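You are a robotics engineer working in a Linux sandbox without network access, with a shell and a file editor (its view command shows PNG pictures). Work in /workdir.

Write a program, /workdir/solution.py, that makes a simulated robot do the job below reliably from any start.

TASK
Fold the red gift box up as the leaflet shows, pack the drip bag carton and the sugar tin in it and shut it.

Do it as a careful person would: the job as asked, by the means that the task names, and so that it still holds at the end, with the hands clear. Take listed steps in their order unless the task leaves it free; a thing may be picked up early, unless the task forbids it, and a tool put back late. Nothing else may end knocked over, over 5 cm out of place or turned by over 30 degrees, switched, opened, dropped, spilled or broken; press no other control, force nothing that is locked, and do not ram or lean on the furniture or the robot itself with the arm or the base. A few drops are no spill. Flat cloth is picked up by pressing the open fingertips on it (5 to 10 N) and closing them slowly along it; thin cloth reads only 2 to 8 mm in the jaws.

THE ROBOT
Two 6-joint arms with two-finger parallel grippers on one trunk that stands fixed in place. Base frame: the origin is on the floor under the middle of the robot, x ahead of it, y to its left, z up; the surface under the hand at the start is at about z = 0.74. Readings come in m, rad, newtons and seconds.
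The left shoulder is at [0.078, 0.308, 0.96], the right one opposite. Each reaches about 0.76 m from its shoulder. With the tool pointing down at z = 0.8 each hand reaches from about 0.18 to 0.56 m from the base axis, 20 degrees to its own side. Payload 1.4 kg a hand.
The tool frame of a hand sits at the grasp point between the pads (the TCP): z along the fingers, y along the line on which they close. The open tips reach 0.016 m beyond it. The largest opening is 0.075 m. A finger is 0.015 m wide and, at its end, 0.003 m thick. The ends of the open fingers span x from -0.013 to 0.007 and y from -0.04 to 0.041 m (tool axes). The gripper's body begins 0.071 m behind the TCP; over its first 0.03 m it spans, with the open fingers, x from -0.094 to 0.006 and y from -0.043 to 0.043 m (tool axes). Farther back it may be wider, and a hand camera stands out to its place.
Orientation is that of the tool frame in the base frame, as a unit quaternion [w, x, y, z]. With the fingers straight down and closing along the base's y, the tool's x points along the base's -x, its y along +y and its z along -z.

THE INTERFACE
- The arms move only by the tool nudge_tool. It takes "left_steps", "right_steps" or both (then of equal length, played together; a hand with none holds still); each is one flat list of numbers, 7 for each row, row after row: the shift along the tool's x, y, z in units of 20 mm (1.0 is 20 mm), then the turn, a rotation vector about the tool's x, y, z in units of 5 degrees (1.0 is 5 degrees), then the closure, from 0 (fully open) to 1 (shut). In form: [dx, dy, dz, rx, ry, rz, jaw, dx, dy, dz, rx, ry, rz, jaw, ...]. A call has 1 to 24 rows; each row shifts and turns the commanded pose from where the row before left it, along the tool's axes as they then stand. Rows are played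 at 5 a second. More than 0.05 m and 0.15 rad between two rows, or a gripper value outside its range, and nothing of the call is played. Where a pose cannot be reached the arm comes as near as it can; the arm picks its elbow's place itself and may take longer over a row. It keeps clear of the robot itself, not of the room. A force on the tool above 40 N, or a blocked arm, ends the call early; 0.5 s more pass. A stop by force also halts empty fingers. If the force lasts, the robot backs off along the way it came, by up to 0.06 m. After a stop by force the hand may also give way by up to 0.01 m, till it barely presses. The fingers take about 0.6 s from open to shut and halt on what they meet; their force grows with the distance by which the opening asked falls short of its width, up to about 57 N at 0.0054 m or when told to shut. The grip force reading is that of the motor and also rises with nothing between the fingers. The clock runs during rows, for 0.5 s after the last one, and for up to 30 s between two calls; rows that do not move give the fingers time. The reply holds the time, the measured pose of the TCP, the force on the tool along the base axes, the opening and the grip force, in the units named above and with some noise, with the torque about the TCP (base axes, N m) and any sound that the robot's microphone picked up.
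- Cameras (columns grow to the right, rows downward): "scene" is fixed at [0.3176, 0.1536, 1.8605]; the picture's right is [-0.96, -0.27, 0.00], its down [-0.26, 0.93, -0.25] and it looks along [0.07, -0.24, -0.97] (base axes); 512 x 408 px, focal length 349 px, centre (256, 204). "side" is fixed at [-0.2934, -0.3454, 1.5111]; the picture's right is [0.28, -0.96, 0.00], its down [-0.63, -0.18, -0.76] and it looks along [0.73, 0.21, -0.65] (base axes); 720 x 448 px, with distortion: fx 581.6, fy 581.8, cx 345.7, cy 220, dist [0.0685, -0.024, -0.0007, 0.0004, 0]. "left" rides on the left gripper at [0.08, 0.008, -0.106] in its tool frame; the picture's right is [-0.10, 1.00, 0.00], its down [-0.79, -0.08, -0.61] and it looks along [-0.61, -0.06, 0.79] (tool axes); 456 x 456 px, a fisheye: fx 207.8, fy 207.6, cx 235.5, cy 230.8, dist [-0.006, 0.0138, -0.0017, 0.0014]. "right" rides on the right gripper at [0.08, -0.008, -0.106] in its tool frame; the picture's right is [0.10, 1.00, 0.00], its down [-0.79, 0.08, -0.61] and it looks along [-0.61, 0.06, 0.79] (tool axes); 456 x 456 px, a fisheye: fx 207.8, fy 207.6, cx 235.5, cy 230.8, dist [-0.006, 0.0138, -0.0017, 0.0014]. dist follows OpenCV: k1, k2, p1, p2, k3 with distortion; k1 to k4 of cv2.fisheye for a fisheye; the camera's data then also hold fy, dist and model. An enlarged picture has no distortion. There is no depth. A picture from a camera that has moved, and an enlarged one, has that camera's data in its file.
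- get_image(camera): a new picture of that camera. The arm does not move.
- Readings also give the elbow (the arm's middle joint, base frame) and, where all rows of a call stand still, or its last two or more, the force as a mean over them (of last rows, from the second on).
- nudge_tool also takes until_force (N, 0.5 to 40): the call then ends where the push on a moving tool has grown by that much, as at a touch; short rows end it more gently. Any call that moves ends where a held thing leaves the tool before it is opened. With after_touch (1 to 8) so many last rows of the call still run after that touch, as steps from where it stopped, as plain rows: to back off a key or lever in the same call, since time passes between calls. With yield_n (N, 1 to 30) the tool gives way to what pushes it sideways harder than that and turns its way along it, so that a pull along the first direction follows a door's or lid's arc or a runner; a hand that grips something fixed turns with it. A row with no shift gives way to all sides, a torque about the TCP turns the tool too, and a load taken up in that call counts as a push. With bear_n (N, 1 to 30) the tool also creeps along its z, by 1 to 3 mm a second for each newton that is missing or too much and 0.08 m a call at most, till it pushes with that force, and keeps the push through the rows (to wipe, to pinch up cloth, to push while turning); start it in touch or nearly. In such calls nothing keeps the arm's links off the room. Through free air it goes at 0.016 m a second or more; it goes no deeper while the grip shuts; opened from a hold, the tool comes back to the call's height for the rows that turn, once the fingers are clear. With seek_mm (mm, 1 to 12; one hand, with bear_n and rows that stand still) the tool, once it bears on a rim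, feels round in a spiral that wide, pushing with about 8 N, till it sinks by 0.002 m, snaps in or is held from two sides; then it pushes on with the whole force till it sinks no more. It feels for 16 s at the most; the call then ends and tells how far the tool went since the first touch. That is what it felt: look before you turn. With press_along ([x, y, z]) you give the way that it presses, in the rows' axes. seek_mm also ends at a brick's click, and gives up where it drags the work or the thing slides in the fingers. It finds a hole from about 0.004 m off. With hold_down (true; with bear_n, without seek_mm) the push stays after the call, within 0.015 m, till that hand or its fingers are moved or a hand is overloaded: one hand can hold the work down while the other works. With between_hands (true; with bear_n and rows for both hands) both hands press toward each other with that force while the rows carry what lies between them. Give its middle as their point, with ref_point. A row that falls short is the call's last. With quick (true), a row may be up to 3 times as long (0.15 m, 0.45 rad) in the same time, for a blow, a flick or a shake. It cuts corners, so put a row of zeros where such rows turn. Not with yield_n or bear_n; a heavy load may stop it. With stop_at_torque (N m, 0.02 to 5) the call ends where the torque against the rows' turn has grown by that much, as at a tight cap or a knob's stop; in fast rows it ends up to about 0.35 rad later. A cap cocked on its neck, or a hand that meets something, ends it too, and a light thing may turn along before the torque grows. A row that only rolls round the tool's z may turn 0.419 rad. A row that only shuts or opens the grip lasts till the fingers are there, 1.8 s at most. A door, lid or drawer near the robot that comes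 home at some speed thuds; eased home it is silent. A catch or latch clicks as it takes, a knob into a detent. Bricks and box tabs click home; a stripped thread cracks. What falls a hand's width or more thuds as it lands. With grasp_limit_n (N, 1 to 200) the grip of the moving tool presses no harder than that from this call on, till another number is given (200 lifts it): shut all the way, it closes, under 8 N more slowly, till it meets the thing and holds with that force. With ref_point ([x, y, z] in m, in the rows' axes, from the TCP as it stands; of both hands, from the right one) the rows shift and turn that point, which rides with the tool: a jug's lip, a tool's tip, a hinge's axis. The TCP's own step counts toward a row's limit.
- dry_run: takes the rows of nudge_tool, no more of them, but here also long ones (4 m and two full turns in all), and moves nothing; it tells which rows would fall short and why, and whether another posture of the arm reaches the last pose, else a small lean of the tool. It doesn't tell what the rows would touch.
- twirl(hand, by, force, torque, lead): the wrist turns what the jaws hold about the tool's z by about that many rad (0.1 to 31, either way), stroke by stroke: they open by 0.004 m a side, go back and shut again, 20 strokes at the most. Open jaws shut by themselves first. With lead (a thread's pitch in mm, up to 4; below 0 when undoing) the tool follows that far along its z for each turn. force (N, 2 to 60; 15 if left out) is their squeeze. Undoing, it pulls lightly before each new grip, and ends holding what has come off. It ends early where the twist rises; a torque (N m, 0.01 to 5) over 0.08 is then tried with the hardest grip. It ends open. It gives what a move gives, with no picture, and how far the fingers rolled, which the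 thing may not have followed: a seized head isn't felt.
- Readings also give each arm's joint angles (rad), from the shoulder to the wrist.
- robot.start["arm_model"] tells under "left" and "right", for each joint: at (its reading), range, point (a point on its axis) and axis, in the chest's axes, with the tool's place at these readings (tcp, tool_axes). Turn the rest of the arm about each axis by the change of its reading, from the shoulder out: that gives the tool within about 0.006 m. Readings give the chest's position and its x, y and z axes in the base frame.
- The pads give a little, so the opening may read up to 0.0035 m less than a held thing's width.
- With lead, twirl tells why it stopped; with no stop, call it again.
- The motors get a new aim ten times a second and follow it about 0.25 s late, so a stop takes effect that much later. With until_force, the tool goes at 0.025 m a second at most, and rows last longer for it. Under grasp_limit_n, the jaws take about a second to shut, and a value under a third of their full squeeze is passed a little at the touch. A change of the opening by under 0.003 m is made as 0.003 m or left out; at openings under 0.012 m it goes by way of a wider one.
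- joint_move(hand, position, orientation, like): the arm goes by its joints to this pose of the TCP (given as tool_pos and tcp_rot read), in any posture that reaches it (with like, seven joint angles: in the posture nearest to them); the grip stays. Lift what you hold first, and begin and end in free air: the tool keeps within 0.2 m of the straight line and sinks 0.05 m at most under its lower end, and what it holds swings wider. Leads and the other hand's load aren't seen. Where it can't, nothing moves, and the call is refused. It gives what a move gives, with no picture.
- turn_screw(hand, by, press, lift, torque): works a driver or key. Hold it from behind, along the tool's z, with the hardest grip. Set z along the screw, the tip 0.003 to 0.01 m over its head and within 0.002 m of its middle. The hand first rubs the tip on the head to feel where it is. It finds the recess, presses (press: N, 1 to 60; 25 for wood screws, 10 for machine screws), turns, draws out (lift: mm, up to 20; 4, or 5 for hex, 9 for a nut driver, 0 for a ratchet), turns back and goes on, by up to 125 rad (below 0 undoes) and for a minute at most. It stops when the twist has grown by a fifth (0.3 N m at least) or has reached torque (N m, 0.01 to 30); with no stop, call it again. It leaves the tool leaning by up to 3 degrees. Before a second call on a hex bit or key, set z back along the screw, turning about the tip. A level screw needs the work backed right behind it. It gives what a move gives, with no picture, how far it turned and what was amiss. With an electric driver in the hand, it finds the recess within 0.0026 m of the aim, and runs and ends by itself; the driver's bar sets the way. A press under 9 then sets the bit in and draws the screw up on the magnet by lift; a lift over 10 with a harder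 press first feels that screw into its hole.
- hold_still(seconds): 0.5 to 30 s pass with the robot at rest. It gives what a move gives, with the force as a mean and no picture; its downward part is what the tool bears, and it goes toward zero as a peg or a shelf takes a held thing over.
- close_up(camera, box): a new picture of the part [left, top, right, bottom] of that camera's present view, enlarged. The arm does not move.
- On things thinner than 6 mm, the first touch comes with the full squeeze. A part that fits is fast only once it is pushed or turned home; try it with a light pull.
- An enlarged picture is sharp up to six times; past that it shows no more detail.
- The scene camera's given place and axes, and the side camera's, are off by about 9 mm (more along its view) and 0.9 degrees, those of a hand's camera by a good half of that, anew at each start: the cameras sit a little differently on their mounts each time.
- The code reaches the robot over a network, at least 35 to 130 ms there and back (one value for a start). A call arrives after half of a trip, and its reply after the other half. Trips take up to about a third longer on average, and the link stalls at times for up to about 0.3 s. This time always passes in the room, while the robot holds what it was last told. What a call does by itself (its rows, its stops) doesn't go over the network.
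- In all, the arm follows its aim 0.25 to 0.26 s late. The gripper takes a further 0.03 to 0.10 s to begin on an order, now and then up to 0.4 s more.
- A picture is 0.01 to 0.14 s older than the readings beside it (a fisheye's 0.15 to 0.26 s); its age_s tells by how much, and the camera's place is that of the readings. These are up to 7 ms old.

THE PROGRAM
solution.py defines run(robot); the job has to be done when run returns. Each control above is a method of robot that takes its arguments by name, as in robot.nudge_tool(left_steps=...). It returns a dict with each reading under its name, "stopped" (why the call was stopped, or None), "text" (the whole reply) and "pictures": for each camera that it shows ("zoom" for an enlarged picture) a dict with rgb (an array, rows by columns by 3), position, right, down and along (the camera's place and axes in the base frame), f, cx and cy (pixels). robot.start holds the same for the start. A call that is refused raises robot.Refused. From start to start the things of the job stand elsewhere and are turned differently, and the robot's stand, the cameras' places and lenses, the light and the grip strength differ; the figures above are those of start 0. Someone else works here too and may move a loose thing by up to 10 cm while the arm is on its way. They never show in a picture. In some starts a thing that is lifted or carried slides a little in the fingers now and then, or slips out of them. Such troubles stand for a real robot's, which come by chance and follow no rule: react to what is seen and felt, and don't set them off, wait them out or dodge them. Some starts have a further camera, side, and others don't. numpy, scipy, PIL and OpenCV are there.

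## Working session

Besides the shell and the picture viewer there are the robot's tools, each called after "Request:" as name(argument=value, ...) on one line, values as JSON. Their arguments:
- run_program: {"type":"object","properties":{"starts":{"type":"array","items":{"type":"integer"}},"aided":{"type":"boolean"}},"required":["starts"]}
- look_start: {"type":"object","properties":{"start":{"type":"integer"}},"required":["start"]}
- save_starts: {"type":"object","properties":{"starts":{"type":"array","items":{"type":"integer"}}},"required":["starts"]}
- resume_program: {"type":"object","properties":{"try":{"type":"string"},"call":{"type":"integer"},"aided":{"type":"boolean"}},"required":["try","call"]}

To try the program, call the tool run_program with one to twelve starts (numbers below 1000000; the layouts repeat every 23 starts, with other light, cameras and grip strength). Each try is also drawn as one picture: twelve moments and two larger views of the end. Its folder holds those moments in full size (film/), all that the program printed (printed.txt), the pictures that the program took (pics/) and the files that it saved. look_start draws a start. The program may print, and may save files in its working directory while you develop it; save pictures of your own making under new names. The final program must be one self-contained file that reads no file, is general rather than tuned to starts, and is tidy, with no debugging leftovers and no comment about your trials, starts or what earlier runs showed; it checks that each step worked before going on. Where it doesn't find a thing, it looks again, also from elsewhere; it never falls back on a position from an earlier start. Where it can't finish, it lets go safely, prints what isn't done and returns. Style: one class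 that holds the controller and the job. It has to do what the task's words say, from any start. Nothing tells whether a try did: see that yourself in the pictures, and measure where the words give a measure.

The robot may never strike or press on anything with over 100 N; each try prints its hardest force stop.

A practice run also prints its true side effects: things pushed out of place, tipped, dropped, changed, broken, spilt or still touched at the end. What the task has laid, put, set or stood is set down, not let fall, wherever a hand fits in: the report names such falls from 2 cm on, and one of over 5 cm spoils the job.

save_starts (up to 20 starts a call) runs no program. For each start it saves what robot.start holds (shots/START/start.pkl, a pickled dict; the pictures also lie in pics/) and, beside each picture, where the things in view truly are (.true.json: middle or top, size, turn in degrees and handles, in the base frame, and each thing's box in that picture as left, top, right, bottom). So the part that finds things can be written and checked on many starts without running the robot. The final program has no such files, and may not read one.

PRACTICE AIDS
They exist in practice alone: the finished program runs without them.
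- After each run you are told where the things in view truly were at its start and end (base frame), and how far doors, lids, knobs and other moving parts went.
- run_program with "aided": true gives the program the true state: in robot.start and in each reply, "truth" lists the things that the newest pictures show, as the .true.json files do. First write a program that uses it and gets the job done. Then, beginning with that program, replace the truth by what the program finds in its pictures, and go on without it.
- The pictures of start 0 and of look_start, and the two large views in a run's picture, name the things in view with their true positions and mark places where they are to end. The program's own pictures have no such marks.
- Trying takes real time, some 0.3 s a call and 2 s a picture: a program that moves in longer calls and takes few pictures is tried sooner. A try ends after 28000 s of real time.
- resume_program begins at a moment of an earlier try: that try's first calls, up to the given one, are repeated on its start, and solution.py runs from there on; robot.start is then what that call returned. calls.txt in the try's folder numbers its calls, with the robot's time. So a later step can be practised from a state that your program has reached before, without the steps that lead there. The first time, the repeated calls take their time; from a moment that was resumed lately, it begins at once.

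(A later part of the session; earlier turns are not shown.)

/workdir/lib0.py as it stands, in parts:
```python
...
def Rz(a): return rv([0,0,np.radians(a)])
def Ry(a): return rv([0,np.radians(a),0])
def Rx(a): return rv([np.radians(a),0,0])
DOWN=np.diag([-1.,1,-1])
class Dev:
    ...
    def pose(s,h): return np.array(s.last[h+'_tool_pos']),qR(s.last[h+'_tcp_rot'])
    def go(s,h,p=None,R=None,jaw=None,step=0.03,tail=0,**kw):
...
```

```bash
cd /workdir; cut -c1-1300 runs/004_start1/printed.txt | head -32; head -5 runs/004_start1/calls.txt | cut -c1-300; python3 -c "
from PIL import Image
import glob
fs=sorted(glob.glob('runs/004_start1/pics/*zoom.png'))
ims=[Image.open(f) for f in fs]; print(ims[0].size)
W=Image.new('RGB',(500*4,448*3))
for i,im in enumerate(ims):
    W.paste(im.crop((110,0,610,448)),((i%4)*500,(i//4)*448))
W.save('m0.png')
"
```

```text
right t 2.8 cmd [ 0.35 -0.2   0.9 ] err mm [-1.   0.4  2.3] deg [0.5 0.2 0.1] F [-2.3, -1.4, 1.2] 0.075 None
{'stopped': None, 'text': "t: 2.8\nleft_tool_pos: [0.2643, 0.4564, 1.0095]\nleft_tcp_rot: [0.001, -0.001, 1.0, 0.006]\nleft_wrist_force: [0.4, 0.5, -0.3]\nleft_torque: [0.01, 0.0, 0.02]\nleft_opening: 0.075\nleft_grip_force: 0.1\nleft_joint angles: [-0.557, 0.08, 0.0, 1.625, 1.429, 1.581, -0.555]\nleft_elbow: [0.095, 0.3219, 1.2228]\nright_tool_pos: [0.349, -0.1996, 0.9023]\nright_tcp_rot: [-0.001, -0.001, 1.0, -0.002]\nright_wrist_force: [-2.3, -1.4, 1.2]\nright_torque: [0.01, 0.02, 0.02]\nright_opening: 0.075\nright_grip_force: 0.1\nright_joint angles: [0.295, 0.33, 0.0, 1.752, 1.063, 1.574, 0.291]\nright_elbow: [0.1607, -0.2688, 1.2102]\nright joints allow a turn about the tool's z of: [1.745, -2.443]\nchest position: [-0.0, -0.0, 0.9601]\nchest axes: [[1.0, 0.0, 0.0], [0.0, 1.0, 0.0], [0.0, 0.0, 1.0]]", 't':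 2.8, 'left_tool_pos': [0.2643, 0.4564, 1.0095], 'left_tcp_rot': [0.001, -0.001, 1.0, 0.006], 'left_wrist_force': [0.4, 0.5, -0.3], 'left_torque': [0.01, 0.0, 0.02], 'left_opening': 0.075, 'left_grip_force': 0.1, 'left_joint angles': [-0.557, 0.08, 0.0, 1.625, 1.429, 1.581, -0.555], 'left_elbow': [0.095, 0.3219, 1.2228], 'right_tool_pos': [0.349, -0.1996, 0.9023], 'right_tcp_rot': [-0.001, -0.001, 1.0, -0.002], 'right_wrist_force': [-2.3, -1.4, 1.2], 'right_torque': [0.01,
right t 3.6 cmd [ 0.35 -0.2   0.9 ] err mm [-1.   0.2  2.1] deg [0.5 0.2 0.1] F [-1.3, -0.8, 0.0] 0.075 None
right t 4.4 cmd [ 0.35 -0.2   0.9 ] err mm [-1.   0.2  2.1] deg [0.5 0.2 0.1] F [-0.6, -0.1, -0.7] 0.075 None
right t 5.2 cmd [ 0.35 -0.2   0.9 ] err mm [-1.   0.2  2.1] deg [0.5 0.2 0.1] F [-0.8, -0.2, 0.3] 0.075 None
right t 6.0 cmd [ 0.352 -0.2    0.9  ] err mm [-0.9  0.   1.5] deg [ 0.3  0.2 -0. ] F [-0.3, 0.3, 0.1] 0.075 None
right t 6.9 cmd [ 0.354 -0.2    0.9  ] err mm [-1.1  0.4  2.1] deg [ 0.5  0.1 -0. ] F [-0.6, -0.1, 0.7] 0.075 None
right t 7.7 cmd [ 0.356 -0.2    0.9  ] err mm [-1.   0.3  1.6] deg [0.5 0.  0. ] F [-0.3, -0.2, 0.4] 0.075 None
right t 8.5 cmd [ 0.358 -0.2    0.9  ] err mm [-0.8  0.2  1.4] deg [ 0.5  0.1 -0. ] F [-3.1, -0.9, -0.9] 0.075 None
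right t 9.3 cmd [ 0.356 -0.2    0.9  ] err mm [1.1 0.6 1.2] deg [0.5 0.  0. ] F [0.3, 0.6, 0.5] 0.075 None
right t 10.1 cmd [ 0.354 -0.2    0.9  ] err mm [-0.3  0.3 -1.2] deg [0.3 0.6 0.1] F [1.1, 0.4, 0.7] 0.075 None
right t 10.9 cmd [ 0.352 -0.2    0.9  ] err mm [ 0.  -0.1  0.1] deg [0.3 0.3 0.1] F [1.2, 0.4, 0.4] 0.075 None
right t 11.7 cmd [ 0.35 -0.2   0.9 ] err mm [-0.4  0.  -0.2] deg [0.3 0.3 0.1] F [3.8, 0.1, -0.2] 0.075 None
right t 12.6 cmd [ 0.35  -0.202  0.9  ] err mm [ 0.8  0.7 -0.4] deg [0.3 0.3 0.1] F [2.7, 0.8, -0.2] 0.075 None
right t 13.4 cmd [ 0.35  -0.204  0.9  ] err mm [ 1.1  0.8 -0.1] deg [ 0.3  0.3 -0. ] F [1.1, -0.4, -0.7] 0.075 None
right t 14.2 cmd [ 0.35  -0.206  0.9  ] err mm [ 0.7  0.4 -1.3] deg [ 0.3  0.5 -0.1] F [3.3, 0.6, -0.5] 0.075 None
right t 15.0 cmd [ 0.35  -0.208  0.9  ] err mm [ 0.6  1.  -0.6] deg [ 0.3  0.3 -0.1] F [2.0, -0.3, 0.5] 0.075 None
right t 15.8 cmd [ 0.35  -0.206  0.9  ] err mm [ 0.6 -0.2 -1. ] deg [ 0.3  0.3 -0. ] F [-0.1, -0.2, 0.1] 0.075 None
right t 16.6 cmd [ 0.35  -0.204  0.9  ] err mm [ 0.4 -1.1 -1. ] deg [ 0.3  0.3 -0. ] F [0.2, 0.6, 0.6] 0.075 None
right t 17.4 cmd [ 0.35  -0.202  0.9  ] err mm [ 0.1 -1.2 -0.8] deg [ 0.3  0.2 -0. ] F [2.0, 0.0, -0.1] 0.075 None
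right t 18.2 cmd [ 0.35 -0.2   0.9 ] err mm [-0.5 -1.4 -0.9] deg [0.3 0.3 0.1] F [-1.5, -0.8, -0.2] 0.075 None
right t 19.1 cmd [ 0.35  -0.2    0.902] err mm [ 0.5 -1.1 -0.7] deg [ 0.3  0.2 -0. ] F [-2.6, -1.2, -1.2] 0.075 None
right t 19.9 cmd [ 0.35  -0.2    0.904] err mm [ 0.6 -0.2 -1.4] deg [0.3 0.2 0.1] F [0.1, -0.8, -0.1] 0.075 None
right t 20.7 cmd [ 0.35  -0.2    0.906] err mm [-0.1 -0.7 -3. ] deg [ 0.3  0.5 -0. ] F [-0.3, -1.1, -0.6] 0.075 None
right t 21.5 cmd [ 0.35  -0.2    0.908] err mm [-0.8 -0.4 -2.7] deg [0.2 0.6 0.1] F [0.3, 0.4, 0.2] 0.075 None
right t 22.3 cmd [ 0.35  -0.2    0.906] err mm [ 0.  -0.1 -1.2] deg [0.3 0.5 0.1] F [0.2, 0.7, -0.6] 0.075 None
right t 23.1 cmd [ 0.35  -0.2    0.904] err mm [0.4 0.2 0. ] deg [0.3 0.2 0.1] F [0.6, -0.4, 0.3] 0.075 None
right t 23.9 cmd [ 0.35  -0.2    0.902] err mm [-1.4 -0.6 -0.8] deg [ 0.2  0.5 -0. ] F [1.8, 0.8, 0.2] 0.075 None
right t 24.8 cmd [ 0.35 -0.2   0.9 ] err mm [-1.  -0.1  0.3] deg [0.3 0.3 0.1] F [-0.5, 0.8, 0.5] 0.075 None
11.327134370803833
{'stopped': None, 'text': 'right hand would fall short: row 1 (row 1: joint 4 at its end (1 is at the shoulder); short by 0.246 m and 0.0 rad; no clear posture reaches the last pose from here)', 'right hand would fall short': 'row 1 (row 1: joint 4 at its end (1 is at the shoulder); short by 0.246 m and 0.0 rad; no clear posture reaches the last pose from here)', 'truth': [{'name': 'red gift box', 'centre': [0.446, -0.007, 0.747], 'size': [0.186, 0.108, 0.003], 'yaw': -59.0, 'tilt': 0, 'foot_top_z': [0.745, 0.748]}, {'name': 'drip bag carton', 'centre': [0.507, 0.315, 0.754], 'size': [0.1, 0.055, 0.018], 'yaw': -146.0, 'tilt': 0, 'foot_top_z': [0.745, 0.763]}, {'name': 'red gift box inside', 'top': [0.45, -0.005, 0.748], 'size': [0.142, 0.081], 'yaw': -59.0},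 {'name': 'sugar tin', 'centre': [0.461, -0.354, 0.754], 'size': [0.091, 0.055, 0.018], 'yaw': -160.0, 'tilt': 0, 'foot_top_z': [0.745, 0.763]}, {'name': 'red gift box right front ear', 'centre': [0.435, -0.146, 0.747], 'handles': [[0.448, -0.16, 0.747]], 'moves': 'turns', 'axis': [-0.85, -0.52, 0.0], 'pivot': [0.421, -0.127, 0.747], 'now': -0.0, 'shut_open': [90.0, 0.0]}, {'name': 'red gift box front wall', 'centre': [0.375, -0.05, 0.747], 'moves': 'turns', 'axis': [-0.52, 0.85, 0.0], 'pivot': [0.4, -0.035, 0.747], 'now': 0.
61.857607536011706 36.214518089452184
1 2.8 s nudge_tool
2 3.6 s nudge_tool
3 4.4 s nudge_tool
4 5.2 s nudge_tool
5 6.0 s nudge_tool
(720, 450)
```

View /workdir/m0.png

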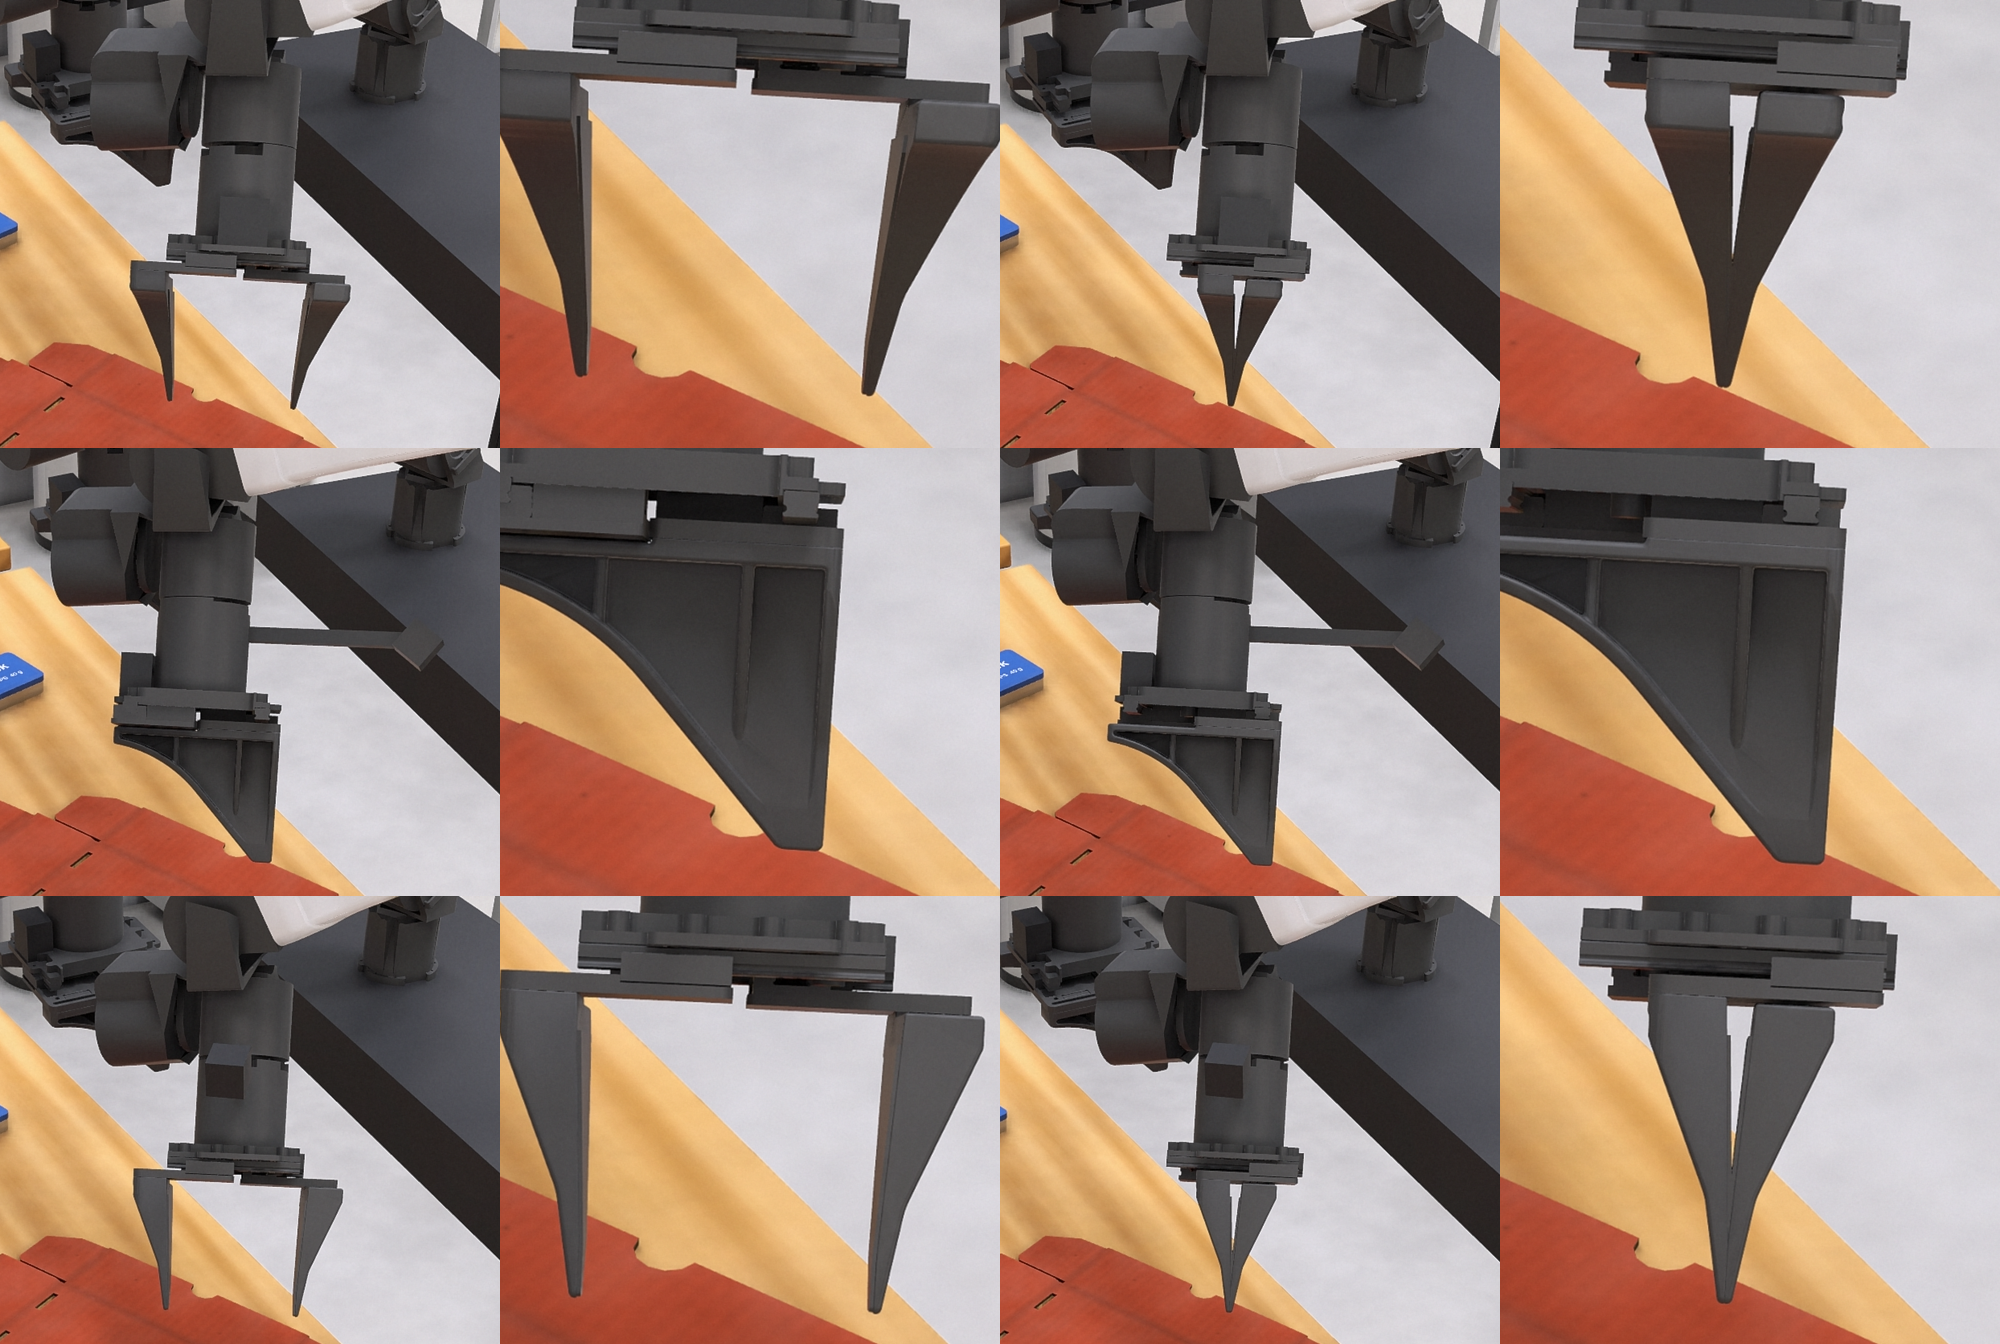

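```bash
cd /workdir
cat >> lib0.py <<'E'
def proj(c,p):
    d=np.array(p)-c['position']; z=d@c['along']
    return np.array([c['cx']+c['f']*(d@c['right'])/z,c['cy']+c['f']*(d@c['down'])/z]),z
def short(n): return ''.join(w[0] for w in n.replace('red gift box ','').split()).upper()
class Dev2(Dev):
    def box(s):
        b=[t for t in s.last['truth'] if t['name']=='red gift box'][0]
        s.B=Rz(b['yaw']); s.o=np.array(b['centre'][:2]+[b['foot_top_z'][0]])
    def g(s,h,p=None,R=None,jaw=None,**kw):
        return s.go(h,None if p is None else s.o+s.B@np.array(p)/1000,None if R is None else s.B@R,jaw,**kw)
    def tip(s,h,p,R,jaw=None,pt=(0,0,16),**kw):
        s.pt=np.array(pt,float)
        return s.g(h,np.array(p)-R@s.pt,R,jaw,**kw)
    def show(s,h):
        pt=getattr(s,'pt',np.zeros(3))/1000
        p,R=s.cmd[h]; pm,Rm=s.pose(h)
        b=[t for t in s.last['truth'] if t['name']=='red gift box']
        print(h[0],s.last['t'],'cmd',np.round(s.B.T@(p+R@pt-s.o)*1000,1),'at',np.round(s.B.T@(pm+Rm@pt-s.o)*1000,1),'F',np.round(s.B.T@s.last[h+'_wrist_force']),s.last[h+'_opening'],s.last['stopped'] or '',
          [(np.round(s.B.T@(t['centre']-s.o)*1000).tolist(),t['yaw'],t['tilt']) for t in b],
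          ' '.join(f"{short(t['name'])}={t['now']:.0f}" for t in sorted(s.last['truth'],key=lambda t:t['name']) if abs(t.get('now',0))>0.5), [l for l in s.last['text'].split('\n') if 'sound' in l or 'hear' in l] or '')
    def shot(s,p=(0,0,30),half=0.15,cam='side'):
        c=s.cams[cam]; u,z=proj(c,s.o+s.B@np.array(p)/1000); w=half*c['f']/z
        return s.r.close_up(camera=cam,box=[int(u[0]-w),int(u[1]-w),int(u[0]+w),int(u[1]+w)])
def tool(cam,lean_dir=0,lean=0):
    """cam: azimuth (box frame) of tool +x; the hand leans toward azimuth lean_dir."""
    return Rz(lean_dir)@Ry(lean)@Rz(-lean_dir)@Rz(cam+180)@DOWN
E
cat lib0.py > solution.py; cat >> solution.py <<'E'
def run(robot):
    d=Dev2(robot); d.box(); d.cams=robot.start['pictures']
    RL=tool(200,160,30)
    d.tip('left',[-50,0,60],RL,1)
    for z in (20,10,6,2,-2,-6): d.tip('left',[-50,0,z],RL,1)
    RR=Rx(15)@tool(0,0,15)
    d.tip('right',[50,-128,60],RR,1)
    for z in (20,10,6,2,-2): d.tip('right',[50,-128,z],RR,1)
    d.shot((50,-110,10),0.06)
    for y in (-120,-116,-112,-108): d.tip('right',[50,y,-2],RR,1)
    d.shot((50,-110,10),0.06)
    for a in (5,10,15,20,30):
        d.tip('right',[50,-54-54*np.cos(np.radians(a)),54*np.sin(np.radians(a))],RR,1)
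    d.shot((50,-110,10),0.06)
    for a,r in ((35,45),(45,42),(60,42),(30,42),(60,42),(85,42),(50,42),(85,42),(100,42),(60,42),(90,42),(110,42),(90,42),(50,42)):
        d.tip('right',[50,-54-r*np.cos(np.radians(a)),r*np.sin(np.radians(a))],RR,1)
    d.shot((50,-110,10),0.1)
    for i in range(4):
        d.last=robot.hold_still(seconds=10); d.show('right')
E
cat > mont.py <<'E'
import sys,glob
from PIL import Image
# mont.py run cols width [pattern] [from] [to]
run=sys.argv[1]; cols=int(sys.argv[2]); w=int(sys.argv[3]); pat=sys.argv[4] if len(sys.argv)>4 else 'pics/*zoom.png'
d=sorted(glob.glob('runs/*'))[-1] if run=='-' else glob.glob(f'runs/{run}*')[0]
fs=sorted(glob.glob(f'{d}/{pat}'))
if len(sys.argv)>5: fs=eval('fs['+sys.argv[5]+']') if ':' in sys.argv[5] else [fs[int(i)] for i in sys.argv[5].split(',')]
ims=[Image.open(f).convert('RGB') for f in fs]; ims=[i.resize((w,int(i.height*w/i.width)),Image.LANCZOS) for i in ims]
h=max(i.height for i in ims)
W=Image.new('RGB',(w*cols,h*((len(ims)+cols-1)//cols)))
from PIL import ImageDraw
for i,im in enumerate(ims):
    ImageDraw.Draw(im).text((3,3),fs[i].split('/')[-1],fill=(0,255,0)); W.paste(im,((i%cols)*w,(i//cols)*h))
W.save('m0.png'); print(d,len(fs))
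E
```

```text
(no output)
```

Request:
run_program(starts=[0], aided=true)

```text
start 0: the program ran to its end; ended at 80 s after 44 calls; force stops 0; side effects: gift box is still touched; picture: runs/005_start0/film.png
truly, at the start (base frame, m): red gift box middle [0.478, -0.076, 0.742], turned -97.0 degrees; drip bag carton middle [0.609, 0.228, 0.749], turned 20.0 degrees; red gift box inside top [0.482, -0.077, 0.743], turned -97.0 degrees; sugar tin middle [0.293, -0.398, 0.749], turned -60.0 degrees; red gift box right front ear middle [0.382, -0.179, 0.742], turned to -0.0 degrees (shut 90.0, open 0.0); red gift box right inner wall middle [0.454, -0.263, 0.742], turned to 0.0 degrees (shut 90.0, open 0.0); red gift box right wall top middle [0.458, -0.231, 0.742], turned to 0.0 degrees (shut 90.0, open 0.0); red gift box right outer wall middle [0.462, -0.198, 0.742], turned to -0.0 degrees (shut 90.0, open 0.0); red gift box front wall middle [0.396, -0.066, 0.742], turned to 0.0 degrees (shut 90.0, open 0.0); red gift box right back ear middle [0.545, -0.2, 0.742], turned to 0.0 degrees (shut 90.0, open 0.0); red gift box back wall middle [0.561, -0.087, 0.742], turned to -0.0 degrees (shut 90.0, open 0.0); red gift box right lid wing middle [0.629, -0.2, 0.742], turned to 0.0 degrees (shut 90.0, open 0.0); red gift box left front ear middle [0.411, 0.047, 0.742], turned to -0.0 degrees (shut 90.0, open 0.0); leaflet middle [0.64, -0.488, 0.873], turned -119.0 degrees; red gift box lid middle [0.642, -0.098, 0.742], turned to -0.0 degrees (shut 90.0, open 0.0); red gift box left outer wall middle [0.494, 0.046, 0.742], turned to -0.0 degrees (shut 90.0, open 0.0)
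truly, at the end (base frame, m): red gift box middle [0.478, -0.076, 0.742], turned -97.0 degrees; drip bag carton middle [0.609, 0.228, 0.749], turned 20.0 degrees; red gift box inside top [0.482, -0.077, 0.743], turned -97.0 degrees; sugar tin middle [0.293, -0.398, 0.749], turned -60.0 degrees; red gift box left outer wall middle [0.494, 0.046, 0.742], turned to -0.0 degrees (shut 90.0, open 0.0); red gift box right front ear middle [0.382, -0.179, 0.742], turned to -0.0 degrees (shut 90.0, open 0.0); red gift box left wall top middle [0.498, 0.078, 0.742], turned to -0.0 degrees (shut 90.0, open 0.0); red gift box left front ear middle [0.411, 0.047, 0.742], turned to -0.0 degrees (shut 90.0, open 0.0); red gift box front wall middle [0.396, -0.066, 0.742], turned to -0.0 degrees (shut 90.0, open 0.0); red gift box left inner wall middle [0.502, 0.11, 0.742], turned to 0.0 degrees (shut 90.0, open 0.0); red gift box left back ear middle [0.574, 0.026, 0.742], turned to 0.0 degrees (shut 90.0, open 0.0); red gift box right outer wall middle [0.462, -0.198, 0.742], turned to -0.0 degrees (shut 90.0, open 0.0); red gift box right wall top middle [0.458, -0.231, 0.742], turned to 0.0 degrees (shut 90.0, open 0.0); red gift box back wall middle [0.561, -0.087, 0.742], turned to -0.0 degrees (shut 90.0, open 0.0); red gift box right inner wall middle [0.454, -0.263, 0.742], turned to 0.0 degrees (shut 90.0, open 0.0); red gift box right back ear middle [0.545, -0.2, 0.742], turned to 0.0 degrees (shut 90.0, open 0.0)
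truly, parts that move: red gift box right front ear turns from 90 (shut) to 0 (open) degrees: -0 at the start, -0 to -0 on the way, -0 at the end; red gift box right inner wall turns from 90 (shut) to 0 (open) degrees: 0 at the start, 0 to 0 on the way, 0 at the end; red gift box right wall top turns from 90 (shut) to 0 (open) degrees: 0 at the start, 0 to 0 on the way, 0 at the end; red gift box right outer wall turns from 90 (shut) to 0 (open) degrees: -0 at the start, -0 to -0 on the way, -0 at the end; red gift box front wall turns from 90 (shut) to 0 (open) degrees: 0 at the start, 0 to 0 on the way, -0 at the end; red gift box right back ear turns from 90 (shut) to 0 (open) degrees: 0 at the start, 0 to 0 on the way, 0 at the end; red gift box back wall turns from 90 (shut) to 0 (open) degrees: -0 at the start, -0 to -0 on the way, -0 at the end; red gift box right lid wing turns from 90 (shut) to 0 (open) degrees: 0 at the start, 0 to 0 on the way, 0 at the end
, -97.0, 0)]  
r 21.6 cmd [  50.  -107.8    4.7] at [  51.9 -124.6    4.9] F [ 0. -3.  7.] 0.0  [([0.0, 0.0, 2.0], -97.0, 0)]  
r 22.5 cmd [  50.  -107.2    9.4] at [  51.7 -114.8    8. ] F [-1.  1. -2.] 0.0  [([0.0, 0.0, 2.0], -97.0, 0)]  
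r 23.3 cmd [  50.  -106.2   14. ] at [  49.7 -110.    11. ] F [-0.  0. -1.] 0.0  [([0.0, 0.0, 2.0], -97.0, 0)]  
r 24.2 cmd [  50.  -104.7   18.5] at [  50.5 -106.4   15.6] F [-1. -1. -1.] 0.0  [([0.0, 0.0, 2.0], -97.0, 0)]  
r 25.0 cmd [  50.  -100.8   27. ] at [  50.5 -102.3   23.8] F [-0. -1. -0.] 0.0  [([0.0, 0.0, 2.0], -97.0, 0)]  
r 26.0 cmd [ 50.  -90.9  25.8] at [ 48.6 -90.7  25.8] F [ 1. -2.  1.] 0.0  [([0.0, 0.0, 2.0], -97.0, 0)]  
r 26.9 cmd [ 50.  -83.7  29.7] at [ 49.5 -83.2  30.8] F [ 0. -1. -0.] 0.0  [([0.0, 0.0, 2.0], -97.0, 0)]  
r 27.7 cmd [ 50.  -75.   36.4] at [ 48.8 -75.   37.5] F [ 1. -3.  1.] 0.0  [([0.0, 0.0, 2.0], -97.0, 0)]  
r 28.6 cmd [ 50.  -90.4  21. ] at [ 48.8 -89.1  23. ] F [-0.  2.  0.] 0.0  [([0.0, 0.0, 2.0], -97.0, 0)]  
r 29.4 cmd [ 50.  -75.   36.4] at [ 49.2 -77.   33.9] F [ 1. -1. -2.] 0.0  [([0.0, 0.0, 2.0], -97.0, 0)]  
r 30.3 cmd [ 50.  -57.7  41.8] at [ 48.8 -56.2  43.2] F [ 0. -1.  0.] 0.0  [([0.0, 0.0, 2.0], -97.0, 0)]  
r 31.1 cmd [ 50.  -81.   32.2] at [ 51.7 -81.3  28.8] F [-1.  1. -1.] 0.0  [([0.0, 0.0, 2.0], -97.0, 0)]  
r 32.0 cmd [ 50.  -57.7  41.8] at [ 48.  -54.   44.2] F [ 1. -4.  1.] 0.0  [([0.0, 0.0, 2.0], -97.0, 0)]  
r 32.8 cmd [ 50.  -46.7  41.4] at [ 49.5 -45.6  42.4] F [ 0. -1. -0.] 0.0  [([0.0, 0.0, 2.0], -97.0, 0)]  
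r 33.7 cmd [ 50.  -75.   36.4] at [ 48.3 -74.1  35.9] F [-2.  2. -1.] 0.0  [([0.0, 0.0, 2.0], -97.0, 0)]  
r 34.6 cmd [ 50. -54.  42.] at [ 48.4 -52.4  46. ] F [ 1. -1.  1.] 0.0  [([0.0, 0.0, 2.0], -97.0, 0)]  
r 35.4 cmd [ 50.  -39.6  39.5] at [ 50.1 -38.8  41.1] F [ 2. -3. -0.] 0.0  [([0.0, 0.0, 2.0], -97.0, 0)]  
r 36.3 cmd [ 50. -54.  42.] at [ 50.4 -54.3  39.6] F [-1.  2.  0.] 0.0  [([0.0, 0.0, 2.0], -97.0, 0)]  
r 37.1 cmd [ 50.  -81.   32.2] at [ 50.3 -80.9  29.9] F [-2.  1. -0.] 0.0  [([0.0, 0.0, 2.0], -97.0, 0)]  
r 47.9 cmd [ 50.  -81.   32.2] at [ 50.4 -81.   29.7] F [-1.  0. -0.] 0.0  [([0.0, 0.0, 2.0], -97.0, 0)]  
r 58.6 cmd [ 50.  -81.   32.2] at [ 50.4 -81.   29.7] F [-0. -0. -1.] 0.0  [([0.0, 0.0, 2.0], -97.0, 0)]  
r 69.2 cmd [ 50.  -81.   32.2] at [ 50.4 -81.   29.7] F [-0.  1.  1.] 0.0  [([0.0, 0.0, 2.0], -97.0, 0)]  
r 79.9 cmd [ 50.  -81.   32.2] at [ 50.4 -81.   29.7] F [-0.  0. -0.] 0.0  [([0.0, 0.0, 2.0], -97.0, 0)]
```

```bash
cd /workdir; cat $(ls -d runs/* | tail -1)/printed.txt; python3 mont.py - 2 600
```

```text
l 4.0 cmd [-50.  -0.  60.] at [-80.1 -15.1  76.1] F [-1. -4. -0.] 0.0  [([0.0, 0.0, 2.0], -97.0, 0)]  
l 5.1 cmd [-50.  -0.  20.] at [-82.1 -19.8  30.8] F [ 1.  2. -0.] 0.0  [([0.0, 0.0, 2.0], -97.0, 0)]  
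l 5.9 cmd [-50.  -0.  10.] at [-81.6 -17.7  24.7] F [1. 3. 0.] 0.0  [([0.0, 0.0, 2.0], -97.0, 0)]  
l 6.8 cmd [-50.  -0.   6.] at [-81.7 -18.   21.1] F [ 1.  2. -1.] 0.0  [([0.0, 0.0, 2.0], -97.0, 0)]  
l 7.6 cmd [-50.  -0.   2.] at [-81.6 -17.6  18.2] F [-0. -1.  0.] 0.0  [([0.0, 0.0, 2.0], -97.0, 0)]  
l 8.5 cmd [-50.  -0.  -2.] at [-82.2 -19.4  12.7] F [0. 0. 0.] 0.0  [([0.0, 0.0, 2.0], -97.0, 0)]  
l 9.5 cmd [-50.  -0.  -6.] at [-81.4 -19.1   8.8] F [-3. -7.  1.] 0.0  [([0.0, 0.0, 2.0], -97.0, 0)]  
r 12.6 cmd [  50. -128.   60.] at [  50.7 -126.7   61.7] F [ 0. -0.  1.] 0.0  [([0.0, 0.0, 2.0], -97.0, 0)]  
r 13.6 cmd [  50. -128.   20.] at [  49.3 -125.    22.2] F [-1.  0.  1.] 0.0  [([0.0, 0.0, 2.0], -97.0, 0)]  
r 14.5 cmd [  50. -128.   10.] at [  50.3 -127.1   10.4] F [-1.  1.  0.] 0.0  [([0.0, 0.0, 2.0], -97.0, 0)]  
r 15.4 cmd [  50. -128.    6.] at [  50.3 -126.4    6.9] F [-0. -1.  1.] 0.0  [([0.0, 0.0, 2.0], -97.0, 0)]  
r 16.2 cmd [  50. -128.    2.] at [  50.  -126.7    5.7] F [ 1. -2.  3.] 0.0  [([0.0, 0.0, 2.0], -97.0, 0)]  
r 17.1 cmd [  50. -128.   -2.] at [  49.9 -126.8    5.4] F [ 2. -4.  6.] 0.0  [([0.0, 0.0, 2.0], -97.0, 0)]  
r 18.1 cmd [  50. -120.   -2.] at [  50.9 -125.7    4.4] F [ 3. -7. 10.] 0.0  [([0.0, 0.0, 2.0], -97.0, 0)]  
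r 18.9 cmd [  50. -116.   -2.] at [  51.5 -125.3    4.3] F [ 2. -7. 12.] 0.0  [([0.0, 0.0, 2.0], -97.0, 0)]  
r 19.8 cmd [  50. -112.   -2.] at [  51.7 -125.     4.2] F [ 1. -7. 12.] 0.0  [([0.0, 0.0, 2.0], -97.0, 0)]  
r 20.6 cmd [  50. -108.   -2.] at [  51.8 -124.7    4.1] F [ 2. -7. 11.] 0.0  [([0.0, 0.0, 2.0], -97.0, 0)]  
r 21.6 cmd [  50.  -107.8    4.7] at [  51.9 -124.6    4.9] F [ 0. -3.  7.] 0.0  [([0.0, 0.0, 2.0], -97.0, 0)]  
r 22.5 cmd [  50.  -107.2    9.4] at [  51.7 -114.8    8. ] F [-1.  1. -2.] 0.0  [([0.0, 0.0, 2.0], -97.0, 0)]  
r 23.3 cmd [  50.  -106.2   14. ] at [  49.7 -110.    11. ] F [-0.  0. -1.] 0.0  [([0.0, 0.0, 2.0], -97.0, 0)]  
r 24.2 cmd [  50.  -104.7   18.5] at [  50.5 -106.4   15.6] F [-1. -1. -1.] 0.0  [([0.0, 0.0, 2.0], -97.0, 0)]  
r 25.0 cmd [  50.  -100.8   27. ] at [  50.5 -102.3   23.8] F [-0. -1. -0.] 0.0  [([0.0, 0.0, 2.0], -97.0, 0)]  
r 26.0 cmd [ 50.  -90.9  25.8] at [ 48.6 -90.7  25.8] F [ 1. -2.  1.] 0.0  [([0.0, 0.0, 2.0], -97.0, 0)]  
r 26.9 cmd [ 50.  -83.7  29.7] at [ 49.5 -83.2  30.8] F [ 0. -1. -0.] 0.0  [([0.0, 0.0, 2.0], -97.0, 0)]  
r 27.7 cmd [ 50.  -75.   36.4] at [ 48.8 -75.   37.5] F [ 1. -3.  1.] 0.0  [([0.0, 0.0, 2.0], -97.0, 0)]  
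r 28.6 cmd [ 50.  -90.4  21. ] at [ 48.8 -89.1  23. ] F [-0.  2.  0.] 0.0  [([0.0, 0.0, 2.0], -97.0, 0)]  
r 29.4 cmd [ 50.  -75.   36.4] at [ 49.2 -77.   33.9] F [ 1. -1. -2.] 0.0  [([0.0, 0.0, 2.0], -97.0, 0)]  
r 30.3 cmd [ 50.  -57.7  41.8] at [ 48.8 -56.2  43.2] F [ 0. -1.  0.] 0.0  [([0.0, 0.0, 2.0], -97.0, 0)]  
r 31.1 cmd [ 50.  -81.   32.2] at [ 51.7 -81.3  28.8] F [-1.  1. -1.] 0.0  [([0.0, 0.0, 2.0], -97.0, 0)]  
r 32.0 cmd [ 50.  -57.7  41.8] at [ 48.  -54.   44.2] F [ 1. -4.  1.] 0.0  [([0.0, 0.0, 2.0], -97.0, 0)]  
r 32.8 cmd [ 50.  -46.7  41.4] at [ 49.5 -45.6  42.4] F [ 0. -1. -0.] 0.0  [([0.0, 0.0, 2.0], -97.0, 0)]  
r 33.7 cmd [ 50.  -75.   36.4] at [ 48.3 -74.1  35.9] F [-2.  2. -1.] 0.0  [([0.0, 0.0, 2.0], -97.0, 0)]  
r 34.6 cmd [ 50. -54.  42.] at [ 48.4 -52.4  46. ] F [ 1. -1.  1.] 0.0  [([0.0, 0.0, 2.0], -97.0, 0)]  
r 35.4 cmd [ 50.  -39.6  39.5] at [ 50.1 -38.8  41.1] F [ 2. -3. -0.] 0.0  [([0.0, 0.0, 2.0], -97.0, 0)]  
r 36.3 cmd [ 50. -54.  42.] at [ 50.4 -54.3  39.6] F [-1.  2.  0.] 0.0  [([0.0, 0.0, 2.0], -97.0, 0)]  
r 37.1 cmd [ 50.  -81.   32.2] at [ 50.3 -80.9  29.9] F [-2.  1. -0.] 0.0  [([0.0, 0.0, 2.0], -97.0, 0)]  
r 47.9 cmd [ 50.  -81.   32.2] at [ 50.4 -81.   29.7] F [-1.  0. -0.] 0.0  [([0.0, 0.0, 2.0], -97.0, 0)]  
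r 58.6 cmd [ 50.  -81.   32.2] at [ 50.4 -81.   29.7] F [-0. -0. -1.] 0.0  [([0.0, 0.0, 2.0], -97.0, 0)]  
r 69.2 cmd [ 50.  -81.   32.2] at [ 50.4 -81.   29.7] F [-0.  1.  1.] 0.0  [([0.0, 0.0, 2.0], -97.0, 0)]  
r 79.9 cmd [ 50.  -81.   32.2] at [ 50.4 -81.   29.7] F [-0.  0. -0.] 0.0  [([0.0, 0.0, 2.0], -97.0, 0)]  
runs/005_start0 4
```

View /workdir/m0.png

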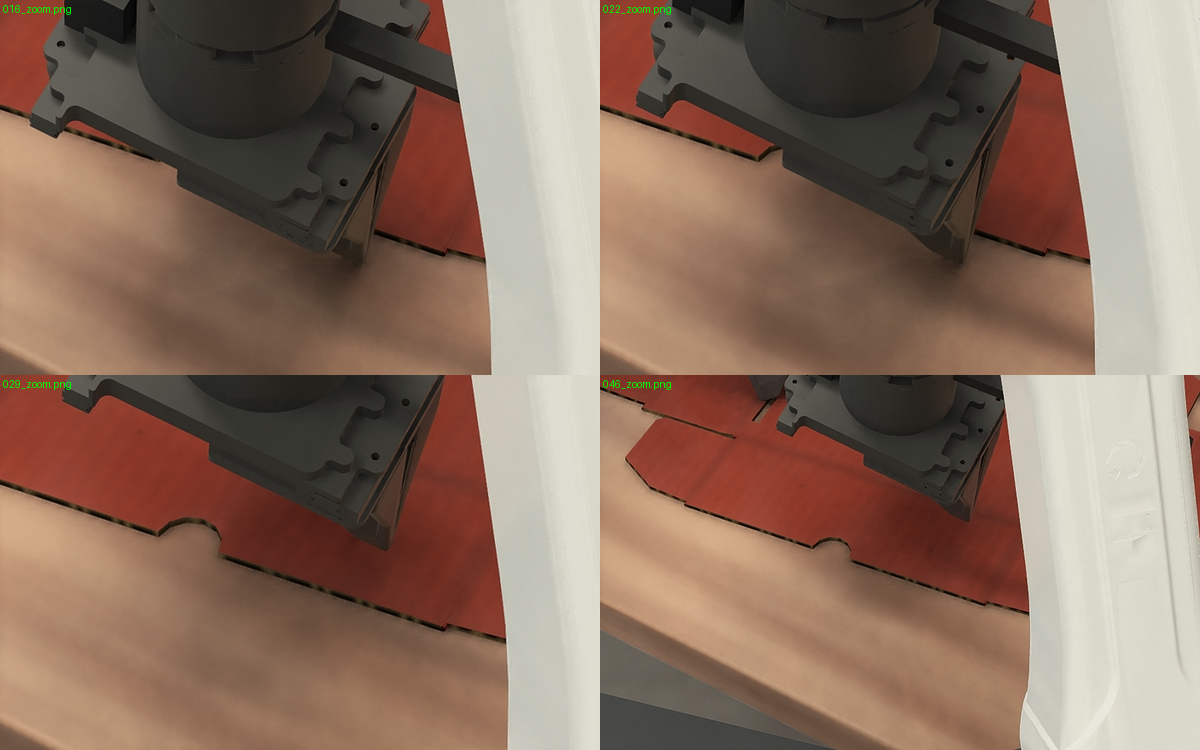

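```bash
cd /workdir; cat > kin.py <<'E'
class Arm:
    def __init__(s,m,chest):
        k=[0,1,3,4,5,6]
        s.at=np.array(m['at'])[k]; s.lo,s.hi=np.array(m['range'])[k].T
        s.pt=np.array(m['point'])[k]+chest; s.ax=np.array(m['axis'])[k]; s.ax/=np.linalg.norm(s.ax,axis=1)[:,None]
        s.tcp=np.array(m['tcp'])+chest; s.R=Rot.from_matrix(np.array(m['tool_axes']).T).as_matrix()
        s.K=[np.array([[0,-a[2],a[1]],[a[2],0,-a[0]],[-a[1],a[0],0]]) for a in s.ax]; s.K2=[k@k for k in s.K]
    def fk(s,q):
        R=np.eye(3); t=np.zeros(3); P=np.zeros((6,3)); A=np.zeros((6,3))
        for i in range(6):
            P[i]=R@s.pt[i]+t; A[i]=R@s.ax[i]; a=q[i]-s.at[i]
            R=R@(np.eye(3)+np.sin(a)*s.K[i]+(1-np.cos(a))*s.K2[i]); t=P[i]-R@s.pt[i]
        return R@s.tcp+t,R@s.R,P,A
    def ik(s,p,R,q=None):
        if q is None:
            q=np.array([0,0.7,1.3,1.1,1.57,0.]); d=p-s.pt[0]; q[0]=np.arctan2(d[1],d[0])*s.ax[0][2]
            _,R0,_,A=s.fk(q); q[5]=np.clip(Rot.from_matrix(R@R0.T).as_rotvec()@A[5],s.lo[5],s.hi[5])
        q=np.array(q,float)
        for it in range(40):
            p0,R0,P,A=s.fk(q); e=np.r_[p-p0,0.2*Rot.from_matrix(R@R0.T).as_rotvec()]
            if e@e<1e-9: break
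            J=np.r_[np.cross(A,p0-P).T,0.2*A.T]
            dq=np.linalg.solve(J.T@J+1e-5*np.eye(6),J.T@e); dq*=min(1,0.4/np.abs(dq).max())
            q=np.clip(q+dq,s.lo,s.hi)
        return q,np.linalg.norm(e)
E
cat lib0.py kin.py > t.py; cat >> t.py <<'E'
d=pickle.load(open('shots/0/start.pkl','rb'))
A={h:Arm(d['arm_model'][h],np.array(d['chest position'])) for h in('left','right')}
np.set_printoptions(precision=3,suppress=True,linewidth=200)
for h in A:
    print(A[h].fk(np.array([0,0,np.pi/2,np.pi/2,np.pi/2,0])))
B=Rz(-97); o=np.array([.478,-.076,.74]); R=B@tool(200,160,30)
print(A['left'].ik(o+B@[-.05,0,0]-R[:,2]*.016,R))
print(A['left'].ik(o+B@[-.081,-.019,.009]-R[:,2]*.016,R))
# reach of the tip at z=0.74 along the arm's azimuth
for cam in(180,135,90,65):
  for ld,l in((0,0),(180,15),(180,30),(180,45),(90,30),(-90,30),(90,60),(-90,60),(0,20),(0,45)):
    R=tool(cam,ld,l); ok=[r for r in np.arange(.1,.8,.01) if A['right'].ik(np.array([.06+r,-.3,.74])-R[:,2]*.016,R)[1]<1e-3]
    print(cam,ld,l,np.round([min(ok),max(ok)],2) if ok else None,end=' | ')
  print()
E
python3 t.py
```

```text
(array([0.281, 0.3  , 1.044]), array([[-1., -0., -0.],
       [-0.,  1., -0.],
       [ 0., -0., -1.]]), array([[0.06 , 0.3  , 0.919],
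       [0.08 , 0.3  , 0.96 ],
       [0.08 , 0.3  , 1.224],
       [0.325, 0.3  , 1.284],
       [0.365, 0.3  , 1.21 ],
       [0.325, 0.3  , 1.175]]), array([[ 0.,  0., -1.],
       [-0.,  1.,  0.],
       [-0.,  1.,  0.],
       [-0.,  1.,  0.],
       [ 1.,  0., -0.],
       [ 0.,  0.,  1.]]))
(array([ 0.281, -0.3  ,  1.044]), array([[-1.,  0.,  0.],
       [ 0.,  1.,  0.],
       [-0.,  0., -1.]]), array([[ 0.06 , -0.3  ,  0.919],
       [ 0.08 , -0.3  ,  0.96 ],
       [ 0.08 , -0.3  ,  1.224],
       [ 0.325, -0.3  ,  1.284],
       [ 0.365, -0.3  ,  1.21 ],
       [ 0.325, -0.3  ,  1.175]]), array([[ 0.,  0.,  1.],
       [ 0.,  1.,  0.],
       [ 0.,  1., -0.],
       [ 0.,  1., -0.],
       [-1.,  0., -0.],
       [ 0.,  0., -1.]]))
(array([ 0.537,  1.371,  0.538,  1.19 ,  1.049, -0.795]), np.float64(0.017204386391658257))
(array([ 0.497,  1.303,  0.635,  1.188,  1.047, -0.843]), np.float64(2.077983722916487e-05))
180 0 0 [0.1  0.49] | 180 180 15 [0.12 0.55] | 180 180 30 [0.2  0.62] | 180 180 45 [0.26 0.68] | 180 90 30 [0.1  0.47] | 180 -90 30 [0.1  0.47] | 180 90 60 [0.1  0.41] | 180 -90 60 [0.1  0.41] | 180 0 20 [0.1 0.4] | 180 0 45 [0.1  0.27] | 
135 0 0 [0.1 0.5] | 135 180 15 [0.13 0.57] | 135 180 30 [0.2  0.63] | 135 180 45 [0.26 0.69] | 135 90 30 [0.1  0.49] | 135 -90 30 [0.1  0.48] | 135 90 60 [0.1  0.44] | 135 -90 60 [0.1  0.41] | 135 0 20 [0.1  0.41] | 135 0 45 [0.1  0.27] | 
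90 0 0 [0.1  0.53] | 90 180 15 [0.16 0.6 ] | 90 180 30 [0.23 0.66] | 90 180 45 [0.27 0.71] | 90 90 30 [0.12 0.52] | 90 -90 30 [0.1  0.51] | 90 90 60 None | 90 -90 60 [0.1  0.44] | 90 0 20 [0.1  0.43] | 90 0 45 [0.1  0.29] | 
65 0 0 [0.11 0.55] | 65 180 15 [0.18 0.61] | 65 180 30 [0.25 0.68] | 65 180 45 [0.1  0.72] | 65 90 30 None | 65 -90 30 [0.1  0.53] | 65 90 60 None | 65 -90 60 [0.1  0.46] | 65 0 20 [0.1  0.45] | 65 0 45 [0.1 0.3] | 
```

```bash
cd /workdir
cat >> lib0.py <<'E'
def tipat(d,h):
    p,R=d.pose(h); return d.B.T@(p+R@d.pt/1000-d.o)*1000
def touch(d,h,x,y,R,jaw,z=12,**kw):
    while z>-20:
        d.tip(h,[x,y,z],R,jaw,**kw)
        if tipat(d,h)[2]-z>4: break
        z-=3
    return tipat(d,h)[2]
E
cat lib0.py > solution.py; cat >> solution.py <<'E'
def run(robot):
    d=Dev2(robot); d.box(); d.cams=robot.start['pictures']
    RL=tool(200,190,30)
    d.tip('left',[-60,0,60],RL,1)
    z=touch(d,'left',-60,0,RL,1); d.tip('left',[-60,0,z-10],RL,1)
    RR=Rx(15)@tool(0,0,0)
    d.tip('right',[50,-124,60],RR,1)
    z=touch(d,'right',50,-124,RR,1)
    for y in (-124,-120,-116,-112,-108): d.tip('right',[50,y,z],RR,1)
    d.shot((50,-110,10),0.06); robot.get_image(camera='right')
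    for a in (5,10,15,20,30):
        d.tip('right',[50,-54-54*np.cos(np.radians(a)),z+54*np.sin(np.radians(a))],RR,1)
    d.shot((50,-110,10),0.06); robot.get_image(camera='right')
    for a,r in ((35,45),(45,42),(60,42),(30,42),(60,42),(85,42),(50,42),(85,42),(100,42),(60,42),(90,42),(110,42),(90,42),(50,42)):
        d.tip('right',[50,-54-r*np.cos(np.radians(a)),z+r*np.sin(np.radians(a))],RR,1)
    d.shot((50,-110,10),0.1); robot.get_image(camera='right')
    for i in range(3):
        d.last=robot.hold_still(seconds=10); d.show('right')
E
```

```text
(no output)
```

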